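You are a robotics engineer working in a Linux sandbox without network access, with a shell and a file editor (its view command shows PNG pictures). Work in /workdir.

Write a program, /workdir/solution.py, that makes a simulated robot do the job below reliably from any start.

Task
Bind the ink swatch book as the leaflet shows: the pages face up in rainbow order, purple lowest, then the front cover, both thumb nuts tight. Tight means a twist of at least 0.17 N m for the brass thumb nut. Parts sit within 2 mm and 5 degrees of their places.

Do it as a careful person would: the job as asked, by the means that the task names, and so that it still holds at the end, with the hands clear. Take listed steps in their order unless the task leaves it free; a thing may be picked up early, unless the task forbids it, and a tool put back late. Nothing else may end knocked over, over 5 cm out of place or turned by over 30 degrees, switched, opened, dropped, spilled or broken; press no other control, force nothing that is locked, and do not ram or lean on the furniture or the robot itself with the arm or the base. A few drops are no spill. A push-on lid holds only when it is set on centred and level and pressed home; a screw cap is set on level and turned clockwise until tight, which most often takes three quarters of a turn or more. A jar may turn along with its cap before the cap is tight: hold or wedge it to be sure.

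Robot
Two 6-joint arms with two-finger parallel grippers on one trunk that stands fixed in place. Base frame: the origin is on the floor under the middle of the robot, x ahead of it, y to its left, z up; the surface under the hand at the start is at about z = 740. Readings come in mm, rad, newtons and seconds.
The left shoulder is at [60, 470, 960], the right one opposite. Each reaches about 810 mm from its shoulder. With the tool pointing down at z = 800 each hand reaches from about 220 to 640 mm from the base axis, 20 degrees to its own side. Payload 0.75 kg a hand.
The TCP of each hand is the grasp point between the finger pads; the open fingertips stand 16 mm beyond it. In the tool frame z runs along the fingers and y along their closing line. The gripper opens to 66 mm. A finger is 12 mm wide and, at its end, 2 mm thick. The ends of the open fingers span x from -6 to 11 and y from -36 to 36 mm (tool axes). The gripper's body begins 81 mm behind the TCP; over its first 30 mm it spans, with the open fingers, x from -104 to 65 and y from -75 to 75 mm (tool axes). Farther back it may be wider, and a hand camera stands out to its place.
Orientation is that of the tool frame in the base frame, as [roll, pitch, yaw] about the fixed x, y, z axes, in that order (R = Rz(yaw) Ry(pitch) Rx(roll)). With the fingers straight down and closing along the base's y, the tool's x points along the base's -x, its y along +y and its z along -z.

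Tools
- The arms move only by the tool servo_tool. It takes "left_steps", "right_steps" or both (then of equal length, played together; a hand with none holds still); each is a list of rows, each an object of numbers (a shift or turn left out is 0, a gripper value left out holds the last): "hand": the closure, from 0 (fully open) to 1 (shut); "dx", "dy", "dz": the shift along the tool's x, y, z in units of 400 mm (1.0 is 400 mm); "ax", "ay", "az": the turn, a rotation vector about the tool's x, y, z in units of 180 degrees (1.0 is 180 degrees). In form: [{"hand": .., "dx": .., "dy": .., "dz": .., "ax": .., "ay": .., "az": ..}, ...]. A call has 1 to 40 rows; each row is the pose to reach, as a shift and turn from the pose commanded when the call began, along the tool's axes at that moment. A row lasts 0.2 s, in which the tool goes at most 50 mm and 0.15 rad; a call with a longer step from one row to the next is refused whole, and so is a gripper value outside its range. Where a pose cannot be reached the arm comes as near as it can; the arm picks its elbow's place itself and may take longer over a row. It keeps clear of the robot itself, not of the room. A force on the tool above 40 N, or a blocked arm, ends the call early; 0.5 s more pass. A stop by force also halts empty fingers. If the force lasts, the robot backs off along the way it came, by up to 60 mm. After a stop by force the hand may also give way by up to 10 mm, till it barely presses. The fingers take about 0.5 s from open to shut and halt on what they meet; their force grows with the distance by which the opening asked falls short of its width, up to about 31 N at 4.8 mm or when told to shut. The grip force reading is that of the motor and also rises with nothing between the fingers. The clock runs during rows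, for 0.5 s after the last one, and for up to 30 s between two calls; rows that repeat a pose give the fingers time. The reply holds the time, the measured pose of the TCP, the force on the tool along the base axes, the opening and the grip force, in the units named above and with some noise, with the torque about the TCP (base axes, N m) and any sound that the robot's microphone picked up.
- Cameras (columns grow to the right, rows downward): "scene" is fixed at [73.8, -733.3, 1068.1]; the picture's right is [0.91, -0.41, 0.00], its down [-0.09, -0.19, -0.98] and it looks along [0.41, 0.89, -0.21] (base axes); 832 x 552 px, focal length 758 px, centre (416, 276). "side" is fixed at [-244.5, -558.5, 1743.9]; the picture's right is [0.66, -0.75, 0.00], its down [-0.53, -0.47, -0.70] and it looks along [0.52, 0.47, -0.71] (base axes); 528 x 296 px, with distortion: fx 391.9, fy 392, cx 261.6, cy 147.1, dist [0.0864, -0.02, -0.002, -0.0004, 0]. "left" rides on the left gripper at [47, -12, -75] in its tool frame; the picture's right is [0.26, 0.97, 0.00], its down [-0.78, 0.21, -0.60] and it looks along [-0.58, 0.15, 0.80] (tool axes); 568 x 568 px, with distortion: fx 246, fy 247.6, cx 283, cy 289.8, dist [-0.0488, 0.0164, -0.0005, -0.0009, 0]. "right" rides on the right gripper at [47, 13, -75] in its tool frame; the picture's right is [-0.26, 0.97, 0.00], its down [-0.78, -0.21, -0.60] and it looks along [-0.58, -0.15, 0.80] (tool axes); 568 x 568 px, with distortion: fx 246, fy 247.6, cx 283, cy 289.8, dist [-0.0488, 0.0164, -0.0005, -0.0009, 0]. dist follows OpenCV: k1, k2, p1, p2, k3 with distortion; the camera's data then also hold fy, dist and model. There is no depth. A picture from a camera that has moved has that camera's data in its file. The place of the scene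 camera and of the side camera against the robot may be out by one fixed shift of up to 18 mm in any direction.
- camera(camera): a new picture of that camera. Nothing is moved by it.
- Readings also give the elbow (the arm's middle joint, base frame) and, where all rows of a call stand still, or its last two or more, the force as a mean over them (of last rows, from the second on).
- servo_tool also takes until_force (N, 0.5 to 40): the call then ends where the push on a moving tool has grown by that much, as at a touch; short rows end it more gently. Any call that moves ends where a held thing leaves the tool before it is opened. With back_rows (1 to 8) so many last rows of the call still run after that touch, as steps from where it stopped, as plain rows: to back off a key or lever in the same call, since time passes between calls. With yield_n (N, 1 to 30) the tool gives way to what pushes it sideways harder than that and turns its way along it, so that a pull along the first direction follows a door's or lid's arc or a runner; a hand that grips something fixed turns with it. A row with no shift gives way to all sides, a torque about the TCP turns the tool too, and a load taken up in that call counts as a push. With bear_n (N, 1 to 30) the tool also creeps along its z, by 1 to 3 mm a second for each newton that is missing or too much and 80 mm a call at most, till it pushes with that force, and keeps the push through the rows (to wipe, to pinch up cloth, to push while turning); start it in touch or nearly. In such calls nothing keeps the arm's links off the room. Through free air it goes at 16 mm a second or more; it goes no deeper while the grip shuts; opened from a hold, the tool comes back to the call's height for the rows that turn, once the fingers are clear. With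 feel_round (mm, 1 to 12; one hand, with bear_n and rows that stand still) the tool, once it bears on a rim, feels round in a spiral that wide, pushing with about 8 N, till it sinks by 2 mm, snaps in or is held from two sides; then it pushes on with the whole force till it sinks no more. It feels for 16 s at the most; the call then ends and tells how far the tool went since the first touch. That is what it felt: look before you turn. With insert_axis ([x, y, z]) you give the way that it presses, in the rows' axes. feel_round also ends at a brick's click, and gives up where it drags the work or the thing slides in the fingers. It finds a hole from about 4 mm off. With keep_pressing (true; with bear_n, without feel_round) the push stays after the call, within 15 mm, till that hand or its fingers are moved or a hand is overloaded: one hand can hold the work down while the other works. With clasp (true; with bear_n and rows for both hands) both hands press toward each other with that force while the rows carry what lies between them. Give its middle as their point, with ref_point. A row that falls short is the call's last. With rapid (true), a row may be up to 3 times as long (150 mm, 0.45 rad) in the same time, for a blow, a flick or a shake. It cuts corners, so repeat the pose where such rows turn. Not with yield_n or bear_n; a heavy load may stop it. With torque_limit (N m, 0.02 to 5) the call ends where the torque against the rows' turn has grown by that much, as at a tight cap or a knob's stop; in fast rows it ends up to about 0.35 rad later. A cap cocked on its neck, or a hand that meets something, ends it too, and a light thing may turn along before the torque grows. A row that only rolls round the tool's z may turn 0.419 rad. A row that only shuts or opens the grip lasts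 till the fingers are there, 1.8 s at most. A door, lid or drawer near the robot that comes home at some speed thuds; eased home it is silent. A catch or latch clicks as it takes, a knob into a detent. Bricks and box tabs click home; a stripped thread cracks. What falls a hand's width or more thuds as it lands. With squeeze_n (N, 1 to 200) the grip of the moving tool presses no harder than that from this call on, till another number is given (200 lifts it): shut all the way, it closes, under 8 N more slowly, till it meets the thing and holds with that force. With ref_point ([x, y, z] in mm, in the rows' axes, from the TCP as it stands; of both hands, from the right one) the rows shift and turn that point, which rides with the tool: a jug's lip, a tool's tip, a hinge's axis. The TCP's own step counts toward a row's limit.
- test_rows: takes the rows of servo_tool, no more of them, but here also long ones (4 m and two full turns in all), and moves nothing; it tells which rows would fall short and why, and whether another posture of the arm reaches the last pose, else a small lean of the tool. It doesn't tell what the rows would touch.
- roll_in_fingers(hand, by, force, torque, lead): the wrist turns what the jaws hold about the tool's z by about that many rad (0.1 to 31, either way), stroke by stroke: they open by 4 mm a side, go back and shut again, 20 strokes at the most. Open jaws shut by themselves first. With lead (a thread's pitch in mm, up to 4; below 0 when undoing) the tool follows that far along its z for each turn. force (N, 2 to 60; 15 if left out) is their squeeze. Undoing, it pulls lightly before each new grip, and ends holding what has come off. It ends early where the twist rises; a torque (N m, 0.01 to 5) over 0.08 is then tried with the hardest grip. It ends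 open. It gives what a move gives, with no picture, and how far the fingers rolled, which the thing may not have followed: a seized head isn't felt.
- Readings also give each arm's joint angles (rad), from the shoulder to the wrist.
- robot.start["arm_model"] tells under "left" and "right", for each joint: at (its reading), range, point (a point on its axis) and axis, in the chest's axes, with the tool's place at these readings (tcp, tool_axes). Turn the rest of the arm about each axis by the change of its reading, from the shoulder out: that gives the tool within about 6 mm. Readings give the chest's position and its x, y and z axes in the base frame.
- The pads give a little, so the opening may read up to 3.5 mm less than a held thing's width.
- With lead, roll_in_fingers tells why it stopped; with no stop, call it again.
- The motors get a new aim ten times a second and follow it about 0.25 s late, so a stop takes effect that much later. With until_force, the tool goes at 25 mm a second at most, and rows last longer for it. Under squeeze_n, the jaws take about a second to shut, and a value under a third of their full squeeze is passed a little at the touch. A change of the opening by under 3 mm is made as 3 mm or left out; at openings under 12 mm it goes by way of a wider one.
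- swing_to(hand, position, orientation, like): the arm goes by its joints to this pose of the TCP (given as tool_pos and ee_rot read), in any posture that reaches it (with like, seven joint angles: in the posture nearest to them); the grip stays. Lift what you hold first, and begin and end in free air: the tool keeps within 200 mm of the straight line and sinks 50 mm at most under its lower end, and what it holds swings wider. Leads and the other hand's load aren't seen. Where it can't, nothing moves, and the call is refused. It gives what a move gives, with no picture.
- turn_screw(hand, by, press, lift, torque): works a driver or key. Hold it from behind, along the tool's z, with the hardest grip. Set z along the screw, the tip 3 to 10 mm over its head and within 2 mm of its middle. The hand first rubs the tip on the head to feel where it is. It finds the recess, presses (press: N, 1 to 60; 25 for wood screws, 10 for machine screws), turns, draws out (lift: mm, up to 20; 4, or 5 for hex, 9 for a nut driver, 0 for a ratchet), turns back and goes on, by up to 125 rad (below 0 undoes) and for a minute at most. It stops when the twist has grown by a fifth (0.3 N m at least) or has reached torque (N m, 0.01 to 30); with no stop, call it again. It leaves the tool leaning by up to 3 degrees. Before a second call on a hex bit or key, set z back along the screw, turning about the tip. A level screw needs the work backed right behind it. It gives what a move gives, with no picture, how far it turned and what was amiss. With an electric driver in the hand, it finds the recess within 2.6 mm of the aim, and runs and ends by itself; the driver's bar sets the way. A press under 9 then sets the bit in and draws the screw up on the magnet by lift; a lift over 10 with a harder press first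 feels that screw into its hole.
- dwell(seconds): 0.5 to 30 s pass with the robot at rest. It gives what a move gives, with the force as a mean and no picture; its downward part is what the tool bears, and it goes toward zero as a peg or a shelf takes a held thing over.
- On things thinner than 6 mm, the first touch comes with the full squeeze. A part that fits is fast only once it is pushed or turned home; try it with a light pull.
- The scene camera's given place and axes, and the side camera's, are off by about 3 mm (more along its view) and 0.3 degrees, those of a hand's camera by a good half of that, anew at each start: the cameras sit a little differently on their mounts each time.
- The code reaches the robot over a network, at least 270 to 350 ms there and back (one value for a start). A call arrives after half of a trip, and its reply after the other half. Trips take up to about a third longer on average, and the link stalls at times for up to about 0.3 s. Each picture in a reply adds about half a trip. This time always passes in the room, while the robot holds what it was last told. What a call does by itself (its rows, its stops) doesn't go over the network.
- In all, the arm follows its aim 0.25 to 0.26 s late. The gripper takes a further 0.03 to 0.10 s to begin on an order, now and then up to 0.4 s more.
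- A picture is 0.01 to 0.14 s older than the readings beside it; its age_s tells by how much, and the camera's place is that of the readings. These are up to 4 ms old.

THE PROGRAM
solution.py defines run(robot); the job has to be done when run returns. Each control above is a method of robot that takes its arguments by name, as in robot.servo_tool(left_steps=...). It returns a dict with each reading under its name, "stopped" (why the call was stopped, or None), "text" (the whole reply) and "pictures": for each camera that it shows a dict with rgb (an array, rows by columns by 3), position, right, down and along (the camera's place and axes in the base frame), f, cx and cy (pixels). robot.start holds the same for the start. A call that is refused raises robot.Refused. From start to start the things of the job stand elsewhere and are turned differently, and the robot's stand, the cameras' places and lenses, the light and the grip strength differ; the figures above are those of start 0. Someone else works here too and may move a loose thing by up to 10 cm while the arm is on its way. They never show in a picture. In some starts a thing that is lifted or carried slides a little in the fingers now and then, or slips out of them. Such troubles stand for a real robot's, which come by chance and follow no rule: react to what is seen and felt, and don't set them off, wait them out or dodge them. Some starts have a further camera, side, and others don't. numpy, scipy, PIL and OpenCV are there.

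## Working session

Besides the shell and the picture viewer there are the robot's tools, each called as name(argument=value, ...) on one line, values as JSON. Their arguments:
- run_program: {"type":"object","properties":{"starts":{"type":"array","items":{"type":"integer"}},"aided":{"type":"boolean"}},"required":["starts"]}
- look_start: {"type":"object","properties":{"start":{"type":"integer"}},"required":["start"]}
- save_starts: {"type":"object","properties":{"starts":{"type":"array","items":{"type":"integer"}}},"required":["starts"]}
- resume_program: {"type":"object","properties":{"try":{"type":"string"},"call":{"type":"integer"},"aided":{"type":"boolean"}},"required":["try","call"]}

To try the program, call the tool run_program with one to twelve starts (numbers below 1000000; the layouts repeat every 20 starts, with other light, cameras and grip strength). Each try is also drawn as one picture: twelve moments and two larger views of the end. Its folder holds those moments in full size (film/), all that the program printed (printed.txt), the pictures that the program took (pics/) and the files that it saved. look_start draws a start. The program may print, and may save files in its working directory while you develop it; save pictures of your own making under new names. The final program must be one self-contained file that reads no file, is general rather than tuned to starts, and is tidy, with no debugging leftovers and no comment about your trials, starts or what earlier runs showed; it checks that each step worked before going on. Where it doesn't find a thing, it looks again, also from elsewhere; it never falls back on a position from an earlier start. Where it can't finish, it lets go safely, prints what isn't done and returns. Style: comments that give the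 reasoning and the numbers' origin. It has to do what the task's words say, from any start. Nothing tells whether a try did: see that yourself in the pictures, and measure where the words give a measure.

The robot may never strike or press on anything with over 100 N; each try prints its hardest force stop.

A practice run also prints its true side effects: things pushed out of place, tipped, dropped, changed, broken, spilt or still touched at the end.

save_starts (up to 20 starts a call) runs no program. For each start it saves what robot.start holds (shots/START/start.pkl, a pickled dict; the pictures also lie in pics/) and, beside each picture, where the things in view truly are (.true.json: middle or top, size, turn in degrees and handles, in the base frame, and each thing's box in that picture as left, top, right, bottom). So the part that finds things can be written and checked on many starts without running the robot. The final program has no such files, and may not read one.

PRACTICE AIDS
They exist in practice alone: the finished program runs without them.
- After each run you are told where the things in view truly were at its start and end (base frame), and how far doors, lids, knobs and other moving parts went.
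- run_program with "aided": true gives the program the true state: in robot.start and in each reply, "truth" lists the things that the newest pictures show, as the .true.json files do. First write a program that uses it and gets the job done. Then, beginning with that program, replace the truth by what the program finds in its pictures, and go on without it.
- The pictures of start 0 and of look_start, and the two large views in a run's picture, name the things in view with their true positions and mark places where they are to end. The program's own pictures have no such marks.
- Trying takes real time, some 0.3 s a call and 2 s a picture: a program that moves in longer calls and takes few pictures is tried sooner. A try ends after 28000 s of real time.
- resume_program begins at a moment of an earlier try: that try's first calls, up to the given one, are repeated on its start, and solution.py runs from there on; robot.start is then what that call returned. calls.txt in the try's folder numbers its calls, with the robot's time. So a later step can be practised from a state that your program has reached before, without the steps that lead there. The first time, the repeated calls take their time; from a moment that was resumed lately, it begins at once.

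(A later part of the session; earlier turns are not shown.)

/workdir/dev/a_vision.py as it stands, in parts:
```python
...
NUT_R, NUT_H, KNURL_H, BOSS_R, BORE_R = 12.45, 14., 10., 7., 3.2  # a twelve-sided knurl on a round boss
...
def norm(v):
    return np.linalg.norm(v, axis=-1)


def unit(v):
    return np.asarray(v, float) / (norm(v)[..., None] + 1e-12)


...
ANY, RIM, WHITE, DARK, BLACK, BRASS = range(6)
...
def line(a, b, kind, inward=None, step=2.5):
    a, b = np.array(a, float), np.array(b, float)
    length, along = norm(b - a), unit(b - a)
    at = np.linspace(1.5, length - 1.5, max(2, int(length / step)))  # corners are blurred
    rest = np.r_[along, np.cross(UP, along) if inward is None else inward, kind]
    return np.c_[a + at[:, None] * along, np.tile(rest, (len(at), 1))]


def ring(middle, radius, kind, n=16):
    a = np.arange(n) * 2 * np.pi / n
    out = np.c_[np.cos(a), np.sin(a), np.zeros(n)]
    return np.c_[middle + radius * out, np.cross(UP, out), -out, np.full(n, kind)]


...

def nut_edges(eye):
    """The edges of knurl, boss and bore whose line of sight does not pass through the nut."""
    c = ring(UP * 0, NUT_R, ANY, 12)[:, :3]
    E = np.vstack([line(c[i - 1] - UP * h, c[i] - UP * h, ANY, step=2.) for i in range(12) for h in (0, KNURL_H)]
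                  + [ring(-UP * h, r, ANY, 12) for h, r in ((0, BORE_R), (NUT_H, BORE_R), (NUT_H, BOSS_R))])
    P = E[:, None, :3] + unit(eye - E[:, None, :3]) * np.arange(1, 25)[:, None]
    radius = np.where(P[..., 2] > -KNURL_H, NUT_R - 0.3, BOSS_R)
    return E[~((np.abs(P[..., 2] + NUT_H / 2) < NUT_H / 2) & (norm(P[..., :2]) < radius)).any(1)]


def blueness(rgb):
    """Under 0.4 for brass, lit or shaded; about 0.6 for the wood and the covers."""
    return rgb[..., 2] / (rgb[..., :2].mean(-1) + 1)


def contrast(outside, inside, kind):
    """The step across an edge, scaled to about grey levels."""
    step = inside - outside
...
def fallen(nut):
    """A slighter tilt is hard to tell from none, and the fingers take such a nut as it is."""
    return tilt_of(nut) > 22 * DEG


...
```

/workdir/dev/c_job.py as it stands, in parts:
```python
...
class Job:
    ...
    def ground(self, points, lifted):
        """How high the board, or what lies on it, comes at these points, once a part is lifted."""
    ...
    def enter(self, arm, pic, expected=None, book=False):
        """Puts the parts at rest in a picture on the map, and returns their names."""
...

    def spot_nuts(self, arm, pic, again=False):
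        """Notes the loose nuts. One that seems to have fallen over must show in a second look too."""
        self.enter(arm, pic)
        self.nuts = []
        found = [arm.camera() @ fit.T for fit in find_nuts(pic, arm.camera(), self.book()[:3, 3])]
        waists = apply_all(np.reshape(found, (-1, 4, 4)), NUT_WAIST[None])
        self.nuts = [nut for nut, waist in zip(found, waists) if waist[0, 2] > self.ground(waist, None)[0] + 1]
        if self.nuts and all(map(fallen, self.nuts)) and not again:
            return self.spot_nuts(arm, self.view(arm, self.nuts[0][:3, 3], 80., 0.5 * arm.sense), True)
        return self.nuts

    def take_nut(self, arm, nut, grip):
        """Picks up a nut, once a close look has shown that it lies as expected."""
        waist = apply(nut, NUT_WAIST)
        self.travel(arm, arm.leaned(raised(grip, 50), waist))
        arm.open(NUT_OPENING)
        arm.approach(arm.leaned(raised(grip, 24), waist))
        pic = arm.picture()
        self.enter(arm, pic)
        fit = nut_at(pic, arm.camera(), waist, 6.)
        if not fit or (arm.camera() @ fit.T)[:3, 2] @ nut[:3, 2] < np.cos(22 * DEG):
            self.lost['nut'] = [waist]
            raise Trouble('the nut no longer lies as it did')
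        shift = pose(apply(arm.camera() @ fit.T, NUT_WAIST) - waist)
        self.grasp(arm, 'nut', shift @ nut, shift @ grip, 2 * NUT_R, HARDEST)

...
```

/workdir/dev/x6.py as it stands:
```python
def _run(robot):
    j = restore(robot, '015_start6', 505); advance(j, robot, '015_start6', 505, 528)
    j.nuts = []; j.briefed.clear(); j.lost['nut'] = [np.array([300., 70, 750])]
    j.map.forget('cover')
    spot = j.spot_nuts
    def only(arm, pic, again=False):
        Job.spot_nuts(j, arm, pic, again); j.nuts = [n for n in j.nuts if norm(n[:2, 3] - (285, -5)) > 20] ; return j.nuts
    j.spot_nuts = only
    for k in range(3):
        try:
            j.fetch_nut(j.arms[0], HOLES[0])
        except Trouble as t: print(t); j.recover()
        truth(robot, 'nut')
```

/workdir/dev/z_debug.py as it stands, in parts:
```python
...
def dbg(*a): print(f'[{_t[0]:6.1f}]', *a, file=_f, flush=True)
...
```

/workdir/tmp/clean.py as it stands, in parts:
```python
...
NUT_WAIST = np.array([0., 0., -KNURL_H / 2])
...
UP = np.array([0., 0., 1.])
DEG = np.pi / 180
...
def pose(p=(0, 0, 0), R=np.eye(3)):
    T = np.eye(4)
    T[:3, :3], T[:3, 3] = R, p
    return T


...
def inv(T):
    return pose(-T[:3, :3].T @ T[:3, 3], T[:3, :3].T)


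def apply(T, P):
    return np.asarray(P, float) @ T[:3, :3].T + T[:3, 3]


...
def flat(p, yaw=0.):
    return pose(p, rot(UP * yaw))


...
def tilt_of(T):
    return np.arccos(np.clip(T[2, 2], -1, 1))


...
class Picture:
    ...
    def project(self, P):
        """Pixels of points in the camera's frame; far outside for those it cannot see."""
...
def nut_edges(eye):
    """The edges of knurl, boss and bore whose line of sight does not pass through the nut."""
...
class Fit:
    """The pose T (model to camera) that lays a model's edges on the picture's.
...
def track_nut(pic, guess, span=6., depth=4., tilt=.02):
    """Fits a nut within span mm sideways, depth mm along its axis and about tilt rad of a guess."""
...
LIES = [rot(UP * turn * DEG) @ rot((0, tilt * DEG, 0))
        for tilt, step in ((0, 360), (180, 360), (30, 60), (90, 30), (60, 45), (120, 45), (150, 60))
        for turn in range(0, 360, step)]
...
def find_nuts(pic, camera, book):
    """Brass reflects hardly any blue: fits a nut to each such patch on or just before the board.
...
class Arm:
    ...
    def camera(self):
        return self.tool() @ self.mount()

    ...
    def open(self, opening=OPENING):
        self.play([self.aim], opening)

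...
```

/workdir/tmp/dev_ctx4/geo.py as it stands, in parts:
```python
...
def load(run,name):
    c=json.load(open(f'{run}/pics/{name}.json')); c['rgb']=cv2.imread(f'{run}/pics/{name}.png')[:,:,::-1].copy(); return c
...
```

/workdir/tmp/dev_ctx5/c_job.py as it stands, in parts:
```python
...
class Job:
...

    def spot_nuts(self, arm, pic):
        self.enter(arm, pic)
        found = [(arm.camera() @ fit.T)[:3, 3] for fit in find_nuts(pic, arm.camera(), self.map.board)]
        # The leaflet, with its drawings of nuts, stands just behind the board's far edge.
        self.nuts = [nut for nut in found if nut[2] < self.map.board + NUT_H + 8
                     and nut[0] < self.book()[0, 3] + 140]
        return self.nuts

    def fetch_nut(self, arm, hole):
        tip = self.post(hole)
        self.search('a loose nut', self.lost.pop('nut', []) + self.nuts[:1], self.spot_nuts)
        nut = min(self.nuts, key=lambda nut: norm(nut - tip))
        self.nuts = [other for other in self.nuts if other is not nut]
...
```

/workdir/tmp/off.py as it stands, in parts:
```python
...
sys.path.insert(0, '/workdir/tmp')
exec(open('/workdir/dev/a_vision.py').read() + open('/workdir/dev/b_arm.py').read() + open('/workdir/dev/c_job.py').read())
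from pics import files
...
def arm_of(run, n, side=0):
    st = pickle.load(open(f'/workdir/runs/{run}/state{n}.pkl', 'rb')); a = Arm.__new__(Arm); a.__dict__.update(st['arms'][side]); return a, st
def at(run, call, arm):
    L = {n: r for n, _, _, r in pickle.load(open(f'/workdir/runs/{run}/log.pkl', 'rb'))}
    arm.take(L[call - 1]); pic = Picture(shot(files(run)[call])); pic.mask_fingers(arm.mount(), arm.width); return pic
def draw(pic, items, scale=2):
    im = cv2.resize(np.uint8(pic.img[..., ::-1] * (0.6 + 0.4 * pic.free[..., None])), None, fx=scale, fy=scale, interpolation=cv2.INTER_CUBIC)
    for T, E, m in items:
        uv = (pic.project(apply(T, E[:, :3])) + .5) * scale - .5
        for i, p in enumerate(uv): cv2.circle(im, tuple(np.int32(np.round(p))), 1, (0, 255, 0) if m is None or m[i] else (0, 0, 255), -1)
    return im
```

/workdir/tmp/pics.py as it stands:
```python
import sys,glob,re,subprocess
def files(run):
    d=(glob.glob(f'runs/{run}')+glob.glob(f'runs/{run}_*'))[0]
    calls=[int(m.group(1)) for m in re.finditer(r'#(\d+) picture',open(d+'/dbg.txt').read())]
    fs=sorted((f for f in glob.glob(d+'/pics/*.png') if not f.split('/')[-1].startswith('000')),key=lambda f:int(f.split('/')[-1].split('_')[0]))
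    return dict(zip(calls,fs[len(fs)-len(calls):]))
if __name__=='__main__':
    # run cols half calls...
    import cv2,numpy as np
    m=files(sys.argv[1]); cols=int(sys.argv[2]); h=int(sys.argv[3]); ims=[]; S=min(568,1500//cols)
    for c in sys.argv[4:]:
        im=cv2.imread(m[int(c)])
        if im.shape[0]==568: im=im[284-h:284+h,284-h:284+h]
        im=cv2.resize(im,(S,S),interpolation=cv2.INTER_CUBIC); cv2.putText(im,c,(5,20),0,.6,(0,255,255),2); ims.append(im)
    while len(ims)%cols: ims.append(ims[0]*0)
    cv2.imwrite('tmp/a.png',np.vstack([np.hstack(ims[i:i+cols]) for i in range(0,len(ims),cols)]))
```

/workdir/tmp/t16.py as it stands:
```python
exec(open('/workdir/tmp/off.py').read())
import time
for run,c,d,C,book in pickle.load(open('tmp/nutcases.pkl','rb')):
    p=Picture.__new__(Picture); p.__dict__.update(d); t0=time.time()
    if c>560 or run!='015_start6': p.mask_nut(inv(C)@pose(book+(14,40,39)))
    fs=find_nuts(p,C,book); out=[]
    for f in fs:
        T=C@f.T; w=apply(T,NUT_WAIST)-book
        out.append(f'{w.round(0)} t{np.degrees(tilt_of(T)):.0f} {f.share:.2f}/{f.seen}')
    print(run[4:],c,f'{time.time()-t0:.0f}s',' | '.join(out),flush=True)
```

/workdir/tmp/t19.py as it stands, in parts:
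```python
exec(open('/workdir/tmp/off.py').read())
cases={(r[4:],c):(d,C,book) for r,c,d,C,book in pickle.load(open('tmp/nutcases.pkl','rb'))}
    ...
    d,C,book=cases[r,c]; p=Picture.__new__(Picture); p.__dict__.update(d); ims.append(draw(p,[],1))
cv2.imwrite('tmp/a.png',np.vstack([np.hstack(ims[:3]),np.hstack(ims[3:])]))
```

```bash
cd /workdir && cut -c1-230 runs/018_start6/dbg.txt | grep -v "picture\|saw" | head -70
```

```text
[1032.5]   nuts ['[304.37  72.88 751.81] yaw 180.0 tilt [-179.59   -0.  ]']
[1032.5]   nuts ['[304.37  72.88 751.81] yaw 180.0 tilt [-179.59   -0.  ]']
[1043.7]   open went [-0.05  0.6  -0.68  0.21  0.2   0.21] #536 F [0.4, -0.1, 0.9] M [-0.09, 0.04, -0.04] w 43.7 g 0.0
[1046.1]   approach left [304.31  78.13 790.86] x 1 miss [-4.42  5.12 -6.91  0.97  0.5   0.42] lag [ -4.79  13.11  -9.09 -16.85   2.57  13.57] #537 F [-1.9, 1.8, 1.1] M [0.1, -0.08, 0.03] w 43.7 g 0.1
[1051.6]   approach left [304.05  79.38 773.43] x 1 miss [-0.69 -0.25  1.08  0.11  0.17 -0.12] lag [ -5.09  14.11  -8.77 -12.24   2.52   8.54] #540 F [-1.9, 1.5, 2.3] M [0.05, -0.07, 0.03] w 43.7 g 0.2
[1053.2]   lower 6.1 went [ 0.79 -0.42 -5.74 -0.22 -0.09 -0.04] #541 F [-2.2, 2.1, 2.4] M [0.09, -0.1, 0.06] w 43.3 g 0.0
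[1054.6]   shut went [ 0.82 -0.51  0.01  0.01 -0.17 -0.13] #542 F [-1.8, 1.0, 2.2] M [0.01, -0.01, 0.02] w 23.6 g 21.8
[1057.9]   held [305.63  77.77 788.5 ] yaw 179.9 tilt [-178.64    0.21] slip [-0.15  0.8   3.07 -0.3  -0.49 -0.  ]
[1067.4]   approach left [278.71  56.94 794.37] x 1 miss [ 3.06  1.38  0.1   0.48 -0.99  0.54] lag [-3.23 11.9  -5.67  0.63 -0.22 -5.19] #547 F [-2.7, 3.8, 0.2] M [0.09, 0.06, 0.03] w 22.4 g 22.4
[1069.8]   approach left [278.71  56.94 779.37] x 1 miss [ 0.64 -0.62 -0.17  0.28  0.01  0.05] lag [-3.2   9.21 -0.93  1.09 -3.66 -5.26] #548 F [-2.3, 4.4, 1.5] M [0.04, 0.05, 0.02] w 22.4 g 21.7
[1071.2]   lower 4.8 went [ 0.35  0.11 -5.71 -0.    0.01 -0.02] #549 F [-1.6, 5.1, 0.3] M [0.03, 0.0, 0.0] w 22.4 g 22.1
[1073.0]   open went [ 0.51  0.19 -0.08  0.02 -0.05 -0.15] #550 F [-1.7, 1.4, 0.4] M [0.08, 0.02, -0.01] w 66.1 g 0.1
[1073.0] TRUTH {'name': 'brass thumb nut', 'centre': [271.0, 62.0, 762.0], 'yaw': -167.0, 'tilt': 90, 'foot_top_z': [745.0, 778.0]}
[1073.0] TRUTH {'name': 'brass thumb nut', 'centre': [280.0, -4.0, 757.0], 'yaw': -90.0, 'tilt': 0, 'foot_top_z': [750.0, 764.0]}
[1078.6]   nuts ['[286.53  -3.83 765.9 ] yaw -0.0 tilt [ 0.28 -0.37]']
[1086.9]   nuts ['[286.77  -4.17 763.85] yaw -0.0 tilt [-0.11 -0.1 ]']
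[1104.2]   nuts []
[1104.2]   nuts []
[1118.2]   nuts []
[1130.1]   nuts ['[286.38  -3.68 765.7 ] yaw 0.0 tilt [-0.39 -0.39]']
[1140.0]   nuts ['[287.42  -4.27 764.43] yaw -0.0 tilt [ 0.21 -0.57]']
[1147.3]   nuts []
[1153.7]   nuts []
[1171.6]   nuts []
[1171.6]   nuts []
[1184.2]   nuts []
[1195.1]   nuts []
[1205.8]   nuts ['[287.08  -1.59 763.97] yaw -0.0 tilt [ 0.41 -0.33]']
[1216.0]   nuts ['[277.28  68.45 760.94] yaw 133.7 tilt [-79.75 -42.92]', '[285.91  -3.99 765.86] yaw -0.0 tilt [-0.04 -0.97]']
[1224.0]   open went [-0.3   1.1  -0.73 -0.08 -0.08  0.06] #606 F [0.0, -1.3, 0.7] M [0.09, -0.04, 0.02] w 44.1 g 0.1
[1226.4]   approach left [277.31  68.75 794.97] x 1 miss [ 0.58  1.81  1.    0.43 -0.49  0.13] lag [-4.14 14.33 -4.12 -3.81  4.68  1.62] #607 F [-0.7, 1.5, 1.0] M [0.1, -0.02, 0.04] w 44.1 g 0.0
[1231.3]   approach left [275.93  71.42 776.97] x 1 miss [-0.31  0.33  0.16 -0.04 -0.37 -0.2 ] lag [-4.48 14.66 -5.17 -8.3   4.13  7.8 ] #610 F [-0.6, 1.6, 1.8] M [0.12, 0.0, 0.02] w 44.1 g 0.1
[1232.7]   lower 5.2 went [ 1.06  0.75 -5.62  0.05  0.23  0.39] #611 F [0.2, 1.2, 1.0] M [0.08, -0.02, -0.01] w 44.1 g 0.1
[1234.1]   shut went [ 0.11 -0.3   0.1   0.   -0.    0.  ] #612 F [-0.8, 2.2, 0.5] M [0.05, 0.0, -0.01] w 22.4 g 22.3
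[1237.4]   held [275.73  76.12 805.02] yaw 94.7 tilt [-88.2  -14.19] slip [-0.4  -0.1  -0.62  0.26  0.42 -0.  ]
[1247.4]   approach left [278.6   56.94 791.97] x 1 miss [ 0.39  2.75 -0.72  0.88 -0.45  0.55] lag [-4.15 12.42 -8.13 -1.26 -2.56 -4.94] #617 F [-1.5, 3.3, 0.4] M [0.1, 0.04, 0.02] w 22.4 g 22.1
[1249.8]   approach left [278.6   56.94 776.97] x 1 miss [ 0.21 -0.03 -0.05 -0.09 -0.16 -0.15] lag [-4.37 13.05 -9.23 -0.49 -1.28 -4.74] #618 F [-2.6, 3.9, 0.7] M [0.08, 0.02, 0.04] w 22.4 g 22.0
[1251.2]   lower 5.0 went [ 0.44 -0.19 -5.31 -0.    0.01 -0.02] #619 F [-2.2, 4.3, 0.7] M [0.08, 0.05, 0.02] w 22.4 g 22.1
[1252.9]   open went [ 1.1  -0.51 -0.47 -0.09 -0.07 -0.09] #620 F [-2.7, 3.6, 0.7] M [0.04, -0.04, -0.02] w 65.7 g 0.1
[1252.9] TRUTH {'name': 'brass thumb nut', 'centre': [272.0, 61.0, 757.0], 'yaw': 170.0, 'tilt': 0, 'foot_top_z': [750.0, 764.0]}
[1252.9] TRUTH {'name': 'brass thumb nut', 'centre': [280.0, -4.0, 757.0], 'yaw': -90.0, 'tilt': 0, 'foot_top_z': [750.0, 764.0]}
[1258.2]   nuts ['[278.97  60.8  765.13] yaw 0.0 tilt [-0.28 -0.76]', '[286.45  -3.84 765.87] yaw 0.0 tilt [ 0.05 -0.09]']
[1264.0]   open went [-0.4   0.3  -0.91  0.05  0.03 -0.  ] #626 F [0.3, -0.6, 1.4] M [0.09, 0.05, 0.0] w 44.1 g 0.1
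[1266.4]   approach left [280.29  58.34 795.13] x 1 miss [ 3.47 -3.13  4.46 -0.83 -0.57  0.04] lag [-1.77 19.15 -2.76  1.83  3.73 -4.24] #627 F [-0.3, -0.6, 0.9] M [0.07, 0.05, 0.0] w 44.1 g 0.0
[1270.8]   approach left [280.07  58.52 775.78] x 1 miss [ 0.61 -0.57 -1.06  0.25 -0.07 -0.03] lag [-2.01 17.34 -0.55  3.06  2.31 -5.07] #630 F [-0.4, -0.9, 1.1] M [0.08, 0.04, 0.01] w 44.1 g 0.1
[1272.2]   lower 3.9 went [-0.    0.2  -3.52  0.09  0.06  0.1 ] #631 F [0.0, 0.0, 1.6] M [0.11, 0.06, -0.01] w 44.1 g 0.0
[1273.6]   shut went [-0.1   0.2  -0.5   0.    0.   -0.12] #632 F [0.6, 0.0, 5.1] M [0.03, 0.02, -0.03] w 23.9 g 22.1
[1276.9]   held [279.1   60.74 809.09] yaw 118.1 tilt [ 0.23 -0.14] slip [ 0.88 -0.06  0.24 -0.12  0.64 -0.  ]
[1283.2]   approach left [393.05  72.53 833.77] x 1 miss [-1.56 -1.2  -1.5  -0.25  0.31 -0.02] lag [-2.8  15.98 -1.91 -2.39  4.98 -3.54] #637 F [1.0, 0.2, 0.8] M [0.05, 0.11, -0.01] w 23.9 g 22.4
[1284.4]   held [388.9   74.55 826.27] yaw 130.2 tilt [0.05 0.31] slip [ 0.1   0.03  0.13 -0.2  -0.24 -0.  ]
[1292.3]   approach left [393.13  72.51 823.16] x 2 miss [-0.11 -0.01  0.72  0.29  0.23 -0.12] lag [-2.6  15.12  0.93 -2.84 -0.32 -2.17] #641 F [-0.9, -0.7, 1.0] M [0.08, 0.05, -0.02] w 23.9 g 21.6
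[1295.5]   lower 10.2 went [ 2.13 -1.88 -5.85 -0.73 -0.53 -0.13] #643 F [-1.5, 0.4, 11.0] M [0.12, 0.15, -0.02] w 22.4 g 21.9
[1296.8]   held [394.19  71.79 813.  ] yaw 129.7 tilt [11.7 10. ] slip [ -1.7   -0.04   0.55   0.2  -16.07  -0.06]
[1301.7]   approach left [392.35  74.92 833.61] x 1 miss [-0.21  0.58  0.11  0.23 -0.08 -0.13] lag [-2.83 15.39  0.71 -1.45 -0.99 -2.46] #646 F [0.3, -0.4, 0.7] M [0.07, 0.07, -0.03] w 22.4 g 21.9
[1303.0]   held [391.81  76.17 828.  ] yaw 130.0 tilt [ 0.02 -0.25] slip [-0.04  0.05  0.02  0.01  0.27 -0.  ]
[1314.6]   approach left [392.46  74.98 823.23] x 3 miss [ 0.16  0.21 -0.15 -0.05 -0.18  0.19] lag [-2.84 15.13 -0.03 -2.46 -1.8   1.39] #651 F [0.3, -0.3, 1.4] M [0.07, 0.06, 0.01] w 22.4 g 22.2
[1318.0]   lower 9.3 went [ 3.26 -3.58 -4.83 -1.19 -0.8  -0.03] #653 F [-1.1, 1.1, 11.8] M [0.14, 0.14, 0.0] w 22.4 g 22.0
[1319.3]   held [396.85  70.73 813.22] yaw 130.1 tilt [6.6  5.41] slip [ -1.35  -0.15   0.37  -0.22 -10.18  -0.04]
[1323.8]   approach left [388.32  76.6  833.15] x 1 miss [-0.19 -0.72  0.58  0.19  0.16  0.21] lag [-3.5  14.78  1.82 -0.59 -4.59 -1.91] #656 F [-0.8, 0.2, 1.7] M [0.05, 0.04, -0.03] w 22.4 g 22.2
[1325.1]   held [388.97  75.2  828.47] yaw 130.3 tilt [0.62 0.4 ] slip [ 0.03  0.01 -0.01 -0.1  -0.47 -0.  ]
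[1336.7]   approach left [388.24  76.7  822.69] x 3 miss [-0.62  0.31  0.22 -0.15 -0.09 -0.05] lag [-4.14 15.47  0.69  0.21 -2.45 -3.4 ] #661 F [0.2, -1.1, 0.0] M [0.09, 0.08, -0.02] w 22.4 g 21.9
[1338.5]   lower 9.7 went [ 0.04  0.02 -9.26  0.03  0.07 -0.15] #662 F [-1.4, 0.8, 2.7] M [0.21, 0.06, -0.01] w 22.4 g 22.1
[1339.8]   held [388.36  76.2  809.38] yaw 129.9 tilt [-0.01  0.31] slip [ 0.76  0.2   0.57  0.19 -0.3   0.  ]
[1341.6]   open went [ 0.49 -0.04 -0.99 -0.02  0.    0.28] #665 F [-0.6, 0.4, 0.0] M [-0.06, -0.03, 0.02] w 44.5 g 0.0
[1341.6] TRUTH {'name': 'brass thumb nut', 'centre': [382.0, 76.0, 800.0], 'yaw': -162.0, 'tilt': 0, 'foot_top_z': [793.0, 807.0]}
[1341.6] TRUTH {'name': 'brass thumb nut', 'centre': [280.0, -4.0, 757.0], 'yaw': -90.0, 'tilt': 0, 'foot_top_z': [750.0, 764.0]}
[1341.6] left [ 0.8   0.3  -0.56 -2.61 -0.8  -0.41] [-0.05 -1.85 -0.93] [ 0.06 -0.43  0.02 -0.22 -0.03  0.  ]
[1341.6] right [ 0.44  0.73 -0.52 -2.01 -0.76 -2.52] [0.05 1.85 0.72] [ 0.04 -0.63 -0.03  0.15  0.05 -0.01]
[1341.6] rests {'red': [378.7, 225.4, 765.1], 'yellow': [289.0, 225.0, 764.7], 'purple': [374.6, -159.0, 765.2], 'orange': [464.7, -159.0, 765.3], 'cover': [468.6, 35.0, 765.2], 'blue': [463.9, 229.5, 765.3], 'green': [289.0, -153
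[1341.6] real 362.1151568889618 calls 138
```

View /workdir/runs/018_start6/film.png

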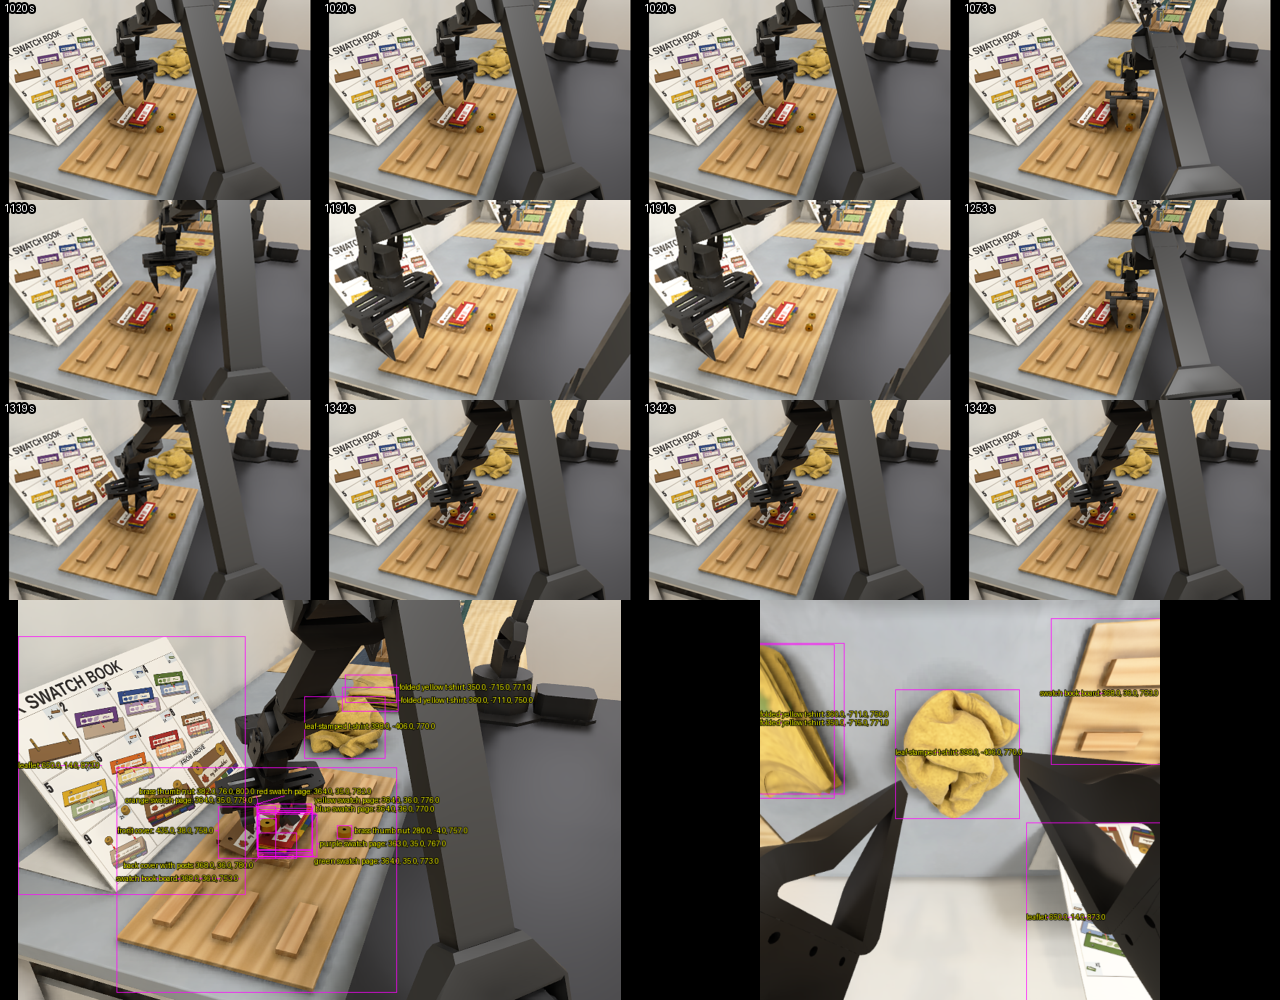

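```bash
cd /workdir && sed -n '/#550/,/#606/p' runs/018_start6/dbg.txt | grep "picture" | tr '\n' ' '; cat > tmp/t20.py <<'EOF'
exec(open('/workdir/tmp/off.py').read())
arm,st=arm_of('015_start6',505,0); armr,_=arm_of('015_start6',505,1)
import re
txt=open('runs/018_start6/dbg.txt').read()
book=np.array([377.,35.3,767.]); cases=[]; ims=[]
for c,side in re.findall(r'#(\d+) picture (left|right)',txt):
    c=int(c)
    if 552<c<610:
        a=arm if side=='left' else armr
        p=at('018_start6',c,a); C=a.camera(); cases.append(('018_start6',c,p.__dict__,C,book))
        uv=p.project(apply(inv(C),(277,62,764)))
        if uv.min()>30 and uv.max()<538:
            S=4;h=30;x0,y0=int(uv[0]-h),int(uv[1]-h); im=draw(p,[],S)[y0*S:(y0+2*h)*S,x0*S:(x0+2*h)*S].copy(); cv2.putText(im,str(c),(5,20),0,.6,(255,0,0),2); ims.append(im)
pickle.dump(cases,open('tmp/nutcases2.pkl','wb'))
while len(ims)%6: ims.append(ims[0]*0)
cv2.imwrite('tmp/a.png',np.vstack([np.hstack(ims[i:i+6]) for i in range(0,len(ims),6)]))
EOF
python3 tmp/t20.py
```

```text
[1073.0]    #551 picture scene [1078.6]    #554 picture left [1086.9]    #557 picture left [1097.5]    #560 picture left [1104.2]    #563 picture left [1118.2]    #567 picture right [1130.1]    #571 picture left [1140.0]    #574 picture left [1147.3]    #577 picture left [1153.7]    #581 picture right [1162.7]    #585 picture left [1171.6]    #588 picture left [1184.2]    #592 picture right [1195.1]    #596 picture left [1205.8]    #600 picture right [1216.0]    #604 picture left 
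```

View /workdir/tmp/a.png

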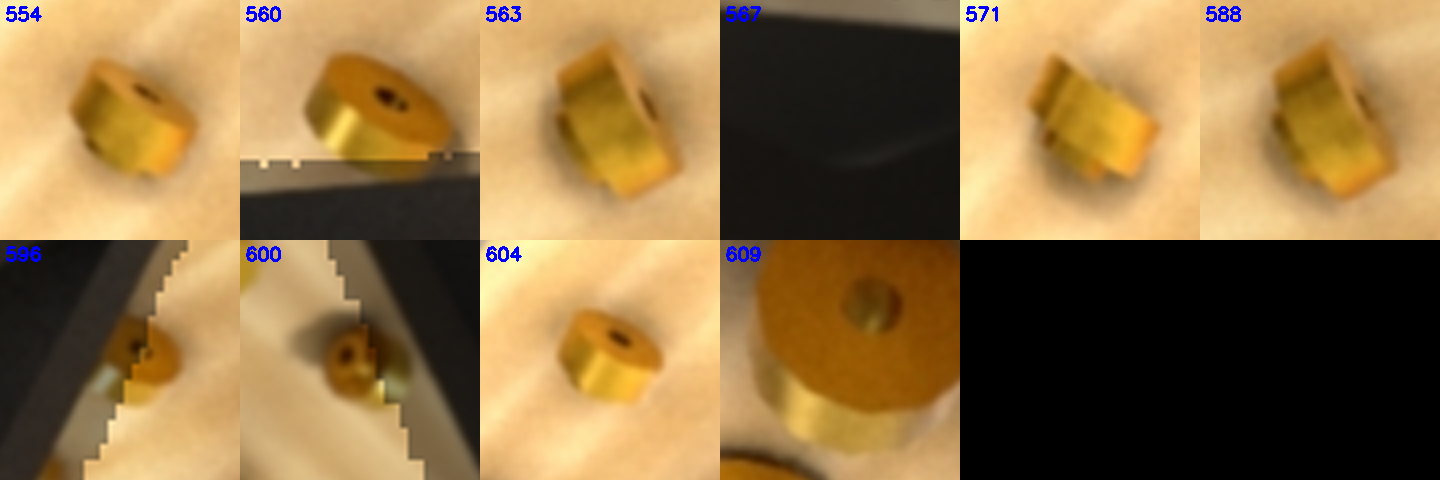

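```bash
cd /workdir && cat > tmp/t21.py <<'EOF'
exec(open('/workdir/tmp/off.py').read())
ims=[]
for r,c,d,C,book in pickle.load(open('tmp/nutcases2.pkl','rb')):
    if c not in (554,560,563,571,588,604): continue
    p=Picture.__new__(Picture); p.__dict__.update(d); out=[]; w=np.array((277,62,764.))
    for k,R in enumerate(LIES):
        tl=.02 if k<2 else .1
        f=track_nut(p, inv(C)@pose(w,R)@pose(-NUT_WAIST),3.,4.,tl)
        f=f and track_nut(p,f.T,.75,1.,tl)
        if f: out.append((k,f.share,f.seen,np.degrees(tilt_of(C@f.T)),np.degrees(np.arctan2(*(C@f.T)[1::-1,2])),f))
    s=sorted(out,key=lambda o:-o[1])[:4]
    print(c,' | '.join(f'k{o[0]} {o[1]:.2f}/{o[2]} t{o[3]:.0f} a{o[4]:.0f}' for o in s),'=>',[(round(f.share,2),round(np.degrees(tilt_of(C@f.T)))) for f in find_nuts(p,C,book)],flush=True)
    uv=p.project(apply(inv(C),w)); S=8;h=30;x0,y0=int(uv[0]-h),int(uv[1]-h); it=[]
    if s:
        f=s[0][5]; T=max((f.T,f.T@flat(UP*0,15*DEG)),key=lambda T:Fit(p,T,nut_edges(inv(T)[:3,3]),(2,2),(1,1,1,.01,.01,.2)).share)
        E=nut_edges(inv(T)[:3,3]); f=Fit(p,T,E,(2,2),(1,1,1,.01,.01,.2)); it=[(f.T,E,f.matched)]
    ims.append(draw(p,it,S)[y0*S:(y0+2*h)*S,x0*S:(x0+2*h)*S])
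cv2.imwrite('tmp/a.png',np.vstack([np.hstack(ims[:3]),np.hstack(ims[3:])]))
EOF
python3 tmp/t21.py
```

```text
554 k12 0.89/70 t90 a103 => [(np.float64(0.94), 0), (np.float64(0.89), 90)]
560 k11 0.98/51 t90 a103 | k12 0.98/51 t91 a103 => [(np.float64(0.98), 90)]
563  => []
571  => [(np.float64(0.89), 1)]
588  => []
604 k11 0.90/71 t90 a103 | k4 0.73/56 t29 a133 => [(np.float64(0.9), 90), (np.float64(0.98), 1)]
```

View /workdir/tmp/a.png

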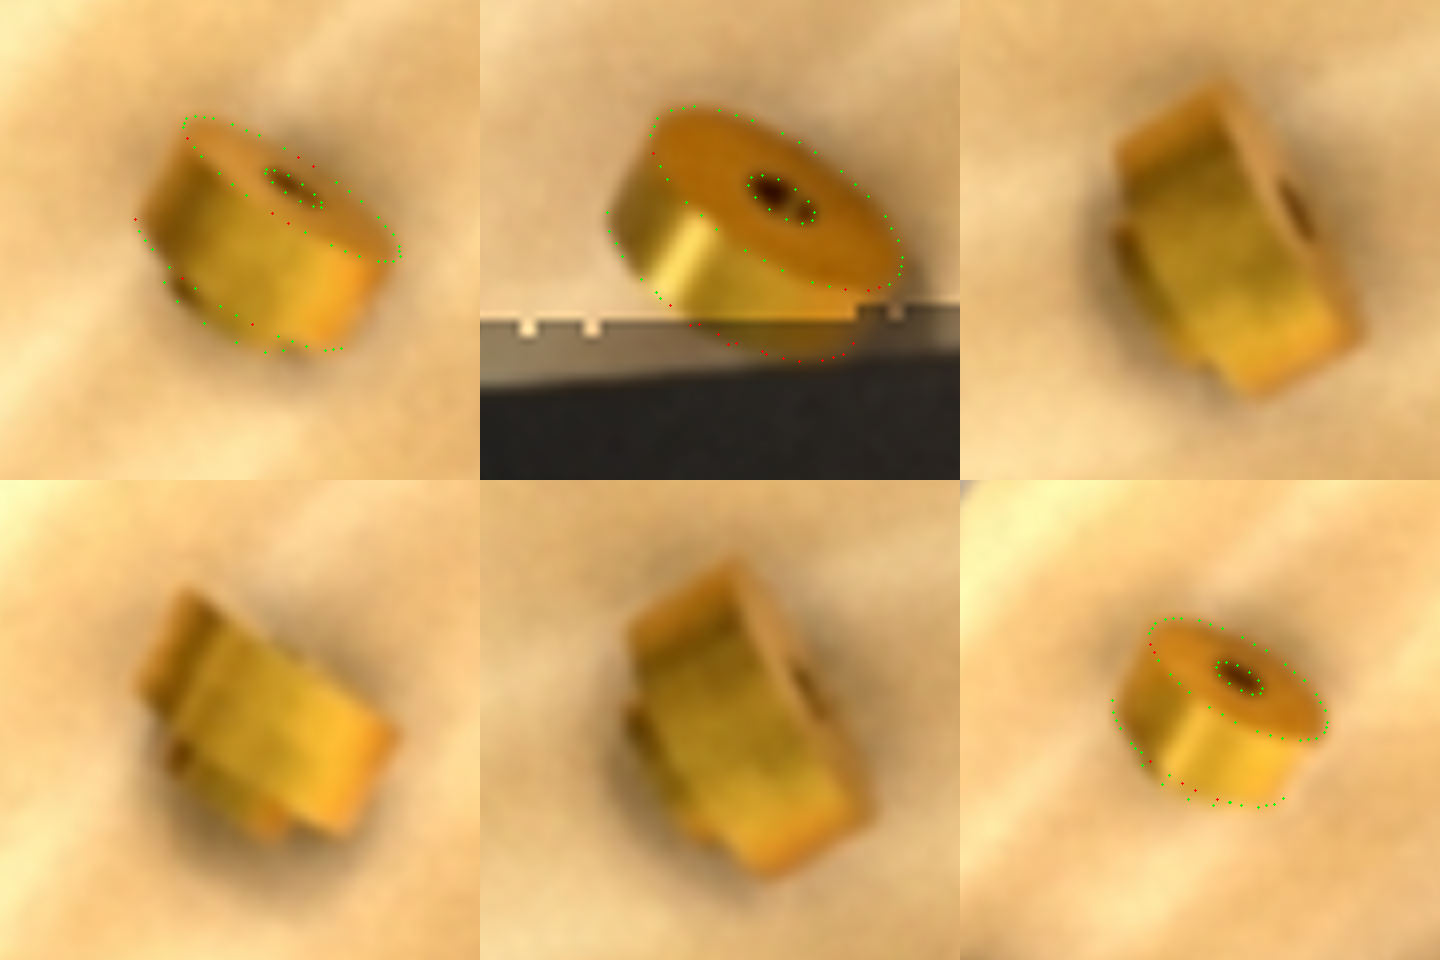

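```bash
cd /workdir && cat tmp/t14.py; cp dev/a_vision.py tmp/a_vision_pre.py; python3 - <<'EOF'
p='dev/a_vision.py'; s=open(p).read()
i=s.index("def nut_edges("); j=s.index("def blueness")
s=s[:i]+'''def nut_edges(eye):
    """The edges of knurl, boss and bore, and the knurl's outline, as far as the nut does not hide them."""
    c = ring(UP * 0, NUT_R, ANY, 12)[:, :3]
    flanks = c[np.argsort(c @ np.cross(UP, eye))[[0, -1]]]
    E = np.vstack([line(c[i - 1] - UP * h, c[i] - UP * h, ANY, step=2.) for i in range(12) for h in (0, KNURL_H)]
                  + [line(corner, corner - UP * KNURL_H, ANY, step=2.) for corner in flanks]
                  + [ring(-UP * h, r, ANY, 12) for h, r in ((0, BORE_R), (NUT_H, BORE_R), (NUT_H, BOSS_R))])
    sight = unit(eye - E[:, :3])
    across = np.cross(sight, E[:, 3:6])
    E[:, 6:9] = unit(across)
    P = E[:, None, :3] + sight[:, None] * np.arange(1, 25)[:, None]
    radius = np.where(P[..., 2] > -KNURL_H, NUT_R - 0.3, BOSS_R)
    hidden = ((np.abs(P[..., 2] + NUT_H / 2) < NUT_H / 2) & (norm(P[..., :2]) < radius)).any(1)
    return E[~hidden & (norm(across) > 0.65)]  # an edge seen end-on is a mere blur


'''+s[j:]
open(p,'w').write(s)
EOF
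python3 tmp/t21.py
```

```text
exec(open('/workdir/tmp/off.py').read())
import time
sh=[]; t0=time.time()
for r,c,h,d,G in pickle.load(open('tmp/nuts.pkl','rb')):
    p=Picture.__new__(Picture); p.__dict__.update(d)
    f=track_nut(p,G@pose(np.random.randn(3)*.8),3,3); sh.append((f.share,f.seen,*gap(inv(G)@f.T,np.eye(4))[:3]) if f else (0,0,0,0,0))
sh=np.array(sh); print(sh.mean(0),sh.min(0),sh.std(0),(time.time()-t0)/len(sh))
for run,c,n,side in (('014_start20',426,432,1),('014_start20',439,432,1),('014_start31',215,208,0),('014_start31',427,433,0),('014_start31',432,433,0),('014_start31',440,433,0)):
    a,st=arm_of(run,n,side); pic=at(run,c,a); print([((a.camera()@f.T)[:3,3],round(f.share,2),f.seen) for f in find_nuts(pic,a.camera(),750)])
554 k11 0.90/50 t90 a103 | k26 0.73/44 t58 a-92 => [(np.float64(0.94), 0)]
560 k11 0.98/41 t91 a103 | k12 0.97/40 t91 a103 | k26 0.74/35 t62 a-75 => [(np.float64(0.98), 90)]
563  => []
571 k11 0.98/46 t93 a103 | k17 0.84/31 t86 a-77 => [(np.float64(0.84), 1), (np.float64(1.0), 93)]
588  => []
604 k11 0.95/55 t90 a103 | k12 0.95/55 t90 a103 | k17 0.75/52 t90 a-77 | k4 0.73/56 t29 a133 => [(np.float64(0.93), 90), (np.float64(1.0), 1)]
```

View /workdir/tmp/a.png

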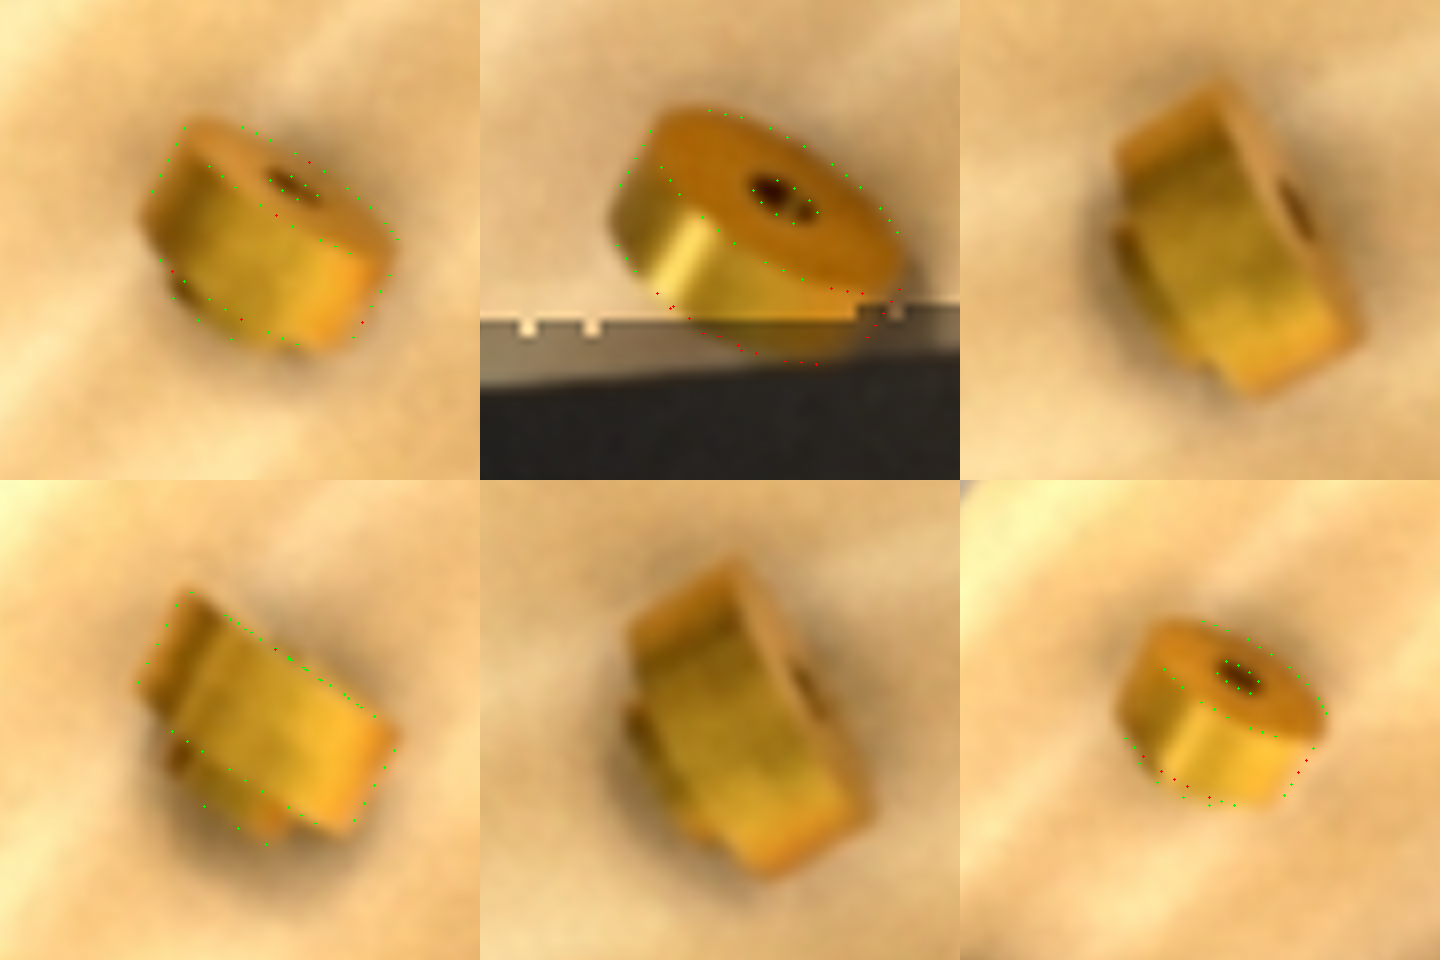

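```bash
cd /workdir && python3 - <<'EOF'
def sub(s,a,b):
    assert s.count(a)==1,(s.count(a),a); return s.replace(a,b)
p='dev/c_job.py'; s=open(p).read()
i=s.index("    def spot_nuts"); j=s.index("    def take_nut")
s=s[:i]+'''    def spot_nuts(self, arm, pic):
        """Notes the loose nuts. Yellow tabs and shaded wood may look like a fallen nut, but not clearly."""
        self.enter(arm, pic)
        self.nuts = []
        for fit in find_nuts(pic, arm.camera(), self.book()[:3, 3]):
            nut = arm.camera() @ fit.T
            waist = apply(nut, [NUT_WAIST])
            if waist[0, 2] > self.ground(waist, None)[0] and (fit.share > 0.92 or not fallen(nut)):
                self.nuts.append(nut)
        return self.nuts

'''+s[j:]
open(p,'w').write(s)
EOF
head -7 tmp/t14.py | sed 's/^sh=\[\]/np.random.seed(0); sh=[]/' > tmp/t14b.py; python3 tmp/t14b.py; sed "s#/workdir/dev/a_vision.py#/workdir/tmp/a_vision_pre.py#" tmp/off.py > tmp/offp.py; sed 's#tmp/off.py#tmp/offp.py#' tmp/t14b.py > tmp/t14c.py; python3 tmp/t14c.py; python3 tmp/t16.py | grep "\[" 
```

```text
[ 0.95 49.75  0.07  0.02 -0.06] [ 0.83 35.   -0.6  -0.86 -1.61] [ 0.03 11.28  0.33  0.3   0.51] 0.05197813385411313
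[ 0.95 49.43  0.08  0.02 -0.08] [ 0.87 35.   -0.6  -0.86 -1.61] [ 0.03 10.92  0.33  0.3   0.51] 0.03464832556875128
Still running in the background as job /tmp/bash_jobs.1000/4f71f65e19a4 (pid 6206).
```

```bash
cd /workdir && grep -H "RECOVER" runs/0{0,1}*/dbg.txt 2>/dev/null | grep -v "^runs/01[5-9]" | cut -c1-230 | head -60
```

```text
runs/008_start1/dbg.txt:[ 970.4] RECOVER <run_path>.Trouble: the nut is not on its post
runs/008_start1/dbg.txt:[1123.0] RECOVER <run_path>.Trouble: a loose nut is nowhere to be seen
runs/008_start1/dbg.txt:[1150.1] RECOVER <run_path>.Trouble: the nut is no longer where it was
runs/008_start1/dbg.txt:[1311.8] RECOVER <run_path>.Trouble: a loose nut is nowhere to be seen
runs/008_start1/dbg.txt:[1462.3] RECOVER <run_path>.Trouble: a loose nut is nowhere to be seen
runs/008_start1/dbg.txt:[1612.7] RECOVER <run_path>.Trouble: a loose nut is nowhere to be seen
runs/008_start1/dbg.txt:[1762.3] RECOVER <run_path>.Trouble: a loose nut is nowhere to be seen
runs/008_start1/dbg.txt:[1764.1] RECOVER <run_path>.Trouble: it failed again and again
runs/009_start1/dbg.txt:[ 201.3] RECOVER <run_path>.Trouble: the yellow part cannot be made out in the fingers
runs/009_start1/dbg.txt:[ 422.4] RECOVER <run_path>.Trouble: the orange part cannot be made out in the fingers
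runs/009_start1/dbg.txt:[ 602.5] RECOVER <run_path>.Trouble: the orange part does not go on
runs/009_start1/dbg.txt:[ 771.6] RECOVER <run_path>.Trouble: the orange part does not go on
runs/009_start1/dbg.txt:[ 969.0] RECOVER <run_path>.Trouble: the orange part does not go on
runs/009_start1/dbg.txt:[1150.4] RECOVER <run_path>.Trouble: the orange part does not go on
runs/009_start1/dbg.txt:[1255.7] RECOVER <run_path>.Trouble: the grip on the orange part reads 66.0 mm
runs/009_start1/dbg.txt:[1281.4] RECOVER <run_path>.Trouble: the grip on the orange part reads 65.6 mm
runs/009_start1/dbg.txt:[1282.5] RECOVER <run_path>.Trouble: it failed again and again
runs/009_start7/dbg.txt:[  51.1] RECOVER <run_path>.Trouble: the grip on the purple part reads 65.5 mm
runs/009_start7/dbg.txt:[  68.9] RECOVER <run_path>.Trouble: the purple page is out of reach
runs/009_start7/dbg.txt:[  70.6] RECOVER <run_path>.Trouble: the purple page is out of reach
runs/009_start7/dbg.txt:[  71.5] RECOVER <run_path>.Trouble: the purple page is out of reach
runs/009_start7/dbg.txt:[  72.5] RECOVER <run_path>.Trouble: the purple page is out of reach
runs/009_start7/dbg.txt:[  73.5] RECOVER <run_path>.Trouble: the purple page is out of reach
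runs/009_start7/dbg.txt:[  74.5] RECOVER <run_path>.Trouble: the purple page is out of reach
runs/009_start7/dbg.txt:[  75.5] RECOVER <run_path>.Trouble: the purple page is out of reach
runs/009_start7/dbg.txt:[  76.5] RECOVER <run_path>.Trouble: it failed again and again
runs/011_start1/dbg.txt:[1058.1] RECOVER <run_path>.Trouble: the nut part cannot be made out in the fingers
runs/011_start19/dbg.txt:[1367.3] RECOVER <run_path>.Trouble: the nut part cannot be made out in the fingers
runs/011_start19/dbg.txt:[1455.5] RECOVER <run_path>.Trouble: the nut is no longer where it was
runs/011_start19/dbg.txt:[1662.6] RECOVER <run_path>.Trouble: a loose nut is nowhere to be seen
runs/011_start19/dbg.txt:[1858.3] RECOVER <run_path>.Trouble: a loose nut is nowhere to be seen
runs/011_start19/dbg.txt:[2054.5] RECOVER <run_path>.Trouble: a loose nut is nowhere to be seen
runs/011_start19/dbg.txt:[2148.9] RECOVER <run_path>.Trouble: the nut is no longer where it was
runs/011_start19/dbg.txt:[2355.0] RECOVER <run_path>.Trouble: a loose nut is nowhere to be seen
runs/011_start19/dbg.txt:[2448.5] RECOVER <run_path>.Trouble: the nut is no longer where it was
runs/011_start19/dbg.txt:[2450.6] RECOVER <run_path>.Trouble: it failed again and again
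runs/011_start2/dbg.txt:[ 412.9] RECOVER <run_path>.Trouble: the left arm stays 3.6 mm off its aim
runs/011_start2/dbg.txt:[ 546.4] RECOVER <run_path>.Trouble: the left arm stopped: stopped in row 8 (left hand): the held thing left the tool; the commanded pose is now the measured one
runs/011_start7/dbg.txt:[ 187.4] RECOVER <run_path>.Trouble: the left arm stays 2.6 mm off its aim
runs/011_start7/dbg.txt:[ 461.5] RECOVER <run_path>.Trouble: the right arm stays 5.2 mm off its aim
runs/011_start7/dbg.txt:[ 540.8] RECOVER <run_path>.Trouble: the right arm stays 3.2 mm off its aim
runs/011_start7/dbg.txt:[ 859.8] RECOVER <run_path>.Trouble: the left arm stays 2.7 mm off its aim
runs/014_start20/dbg.txt:[1118.8] RECOVER <run_path>.Trouble: the nut is no longer where it was
runs/014_start29/dbg.txt:[ 276.6] RECOVER <run_path>.Trouble: the left arm stopped: stopped in row 6 (left hand): the held thing left the tool; the commanded pose is now the measured one
runs/014_start31/dbg.txt:[ 401.9] RECOVER <run_path>.Trouble: the left arm stopped: stopped in row 7 (left hand): the held thing left the tool; the commanded pose is now the measured one
runs/014_start31/dbg.txt:[1045.5] RECOVER <run_path>.Trouble: the nut is no longer where it was
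runs/014_start47/dbg.txt:[ 596.7] RECOVER <run_path>.Trouble: the nut part cannot be made out in the fingers
```

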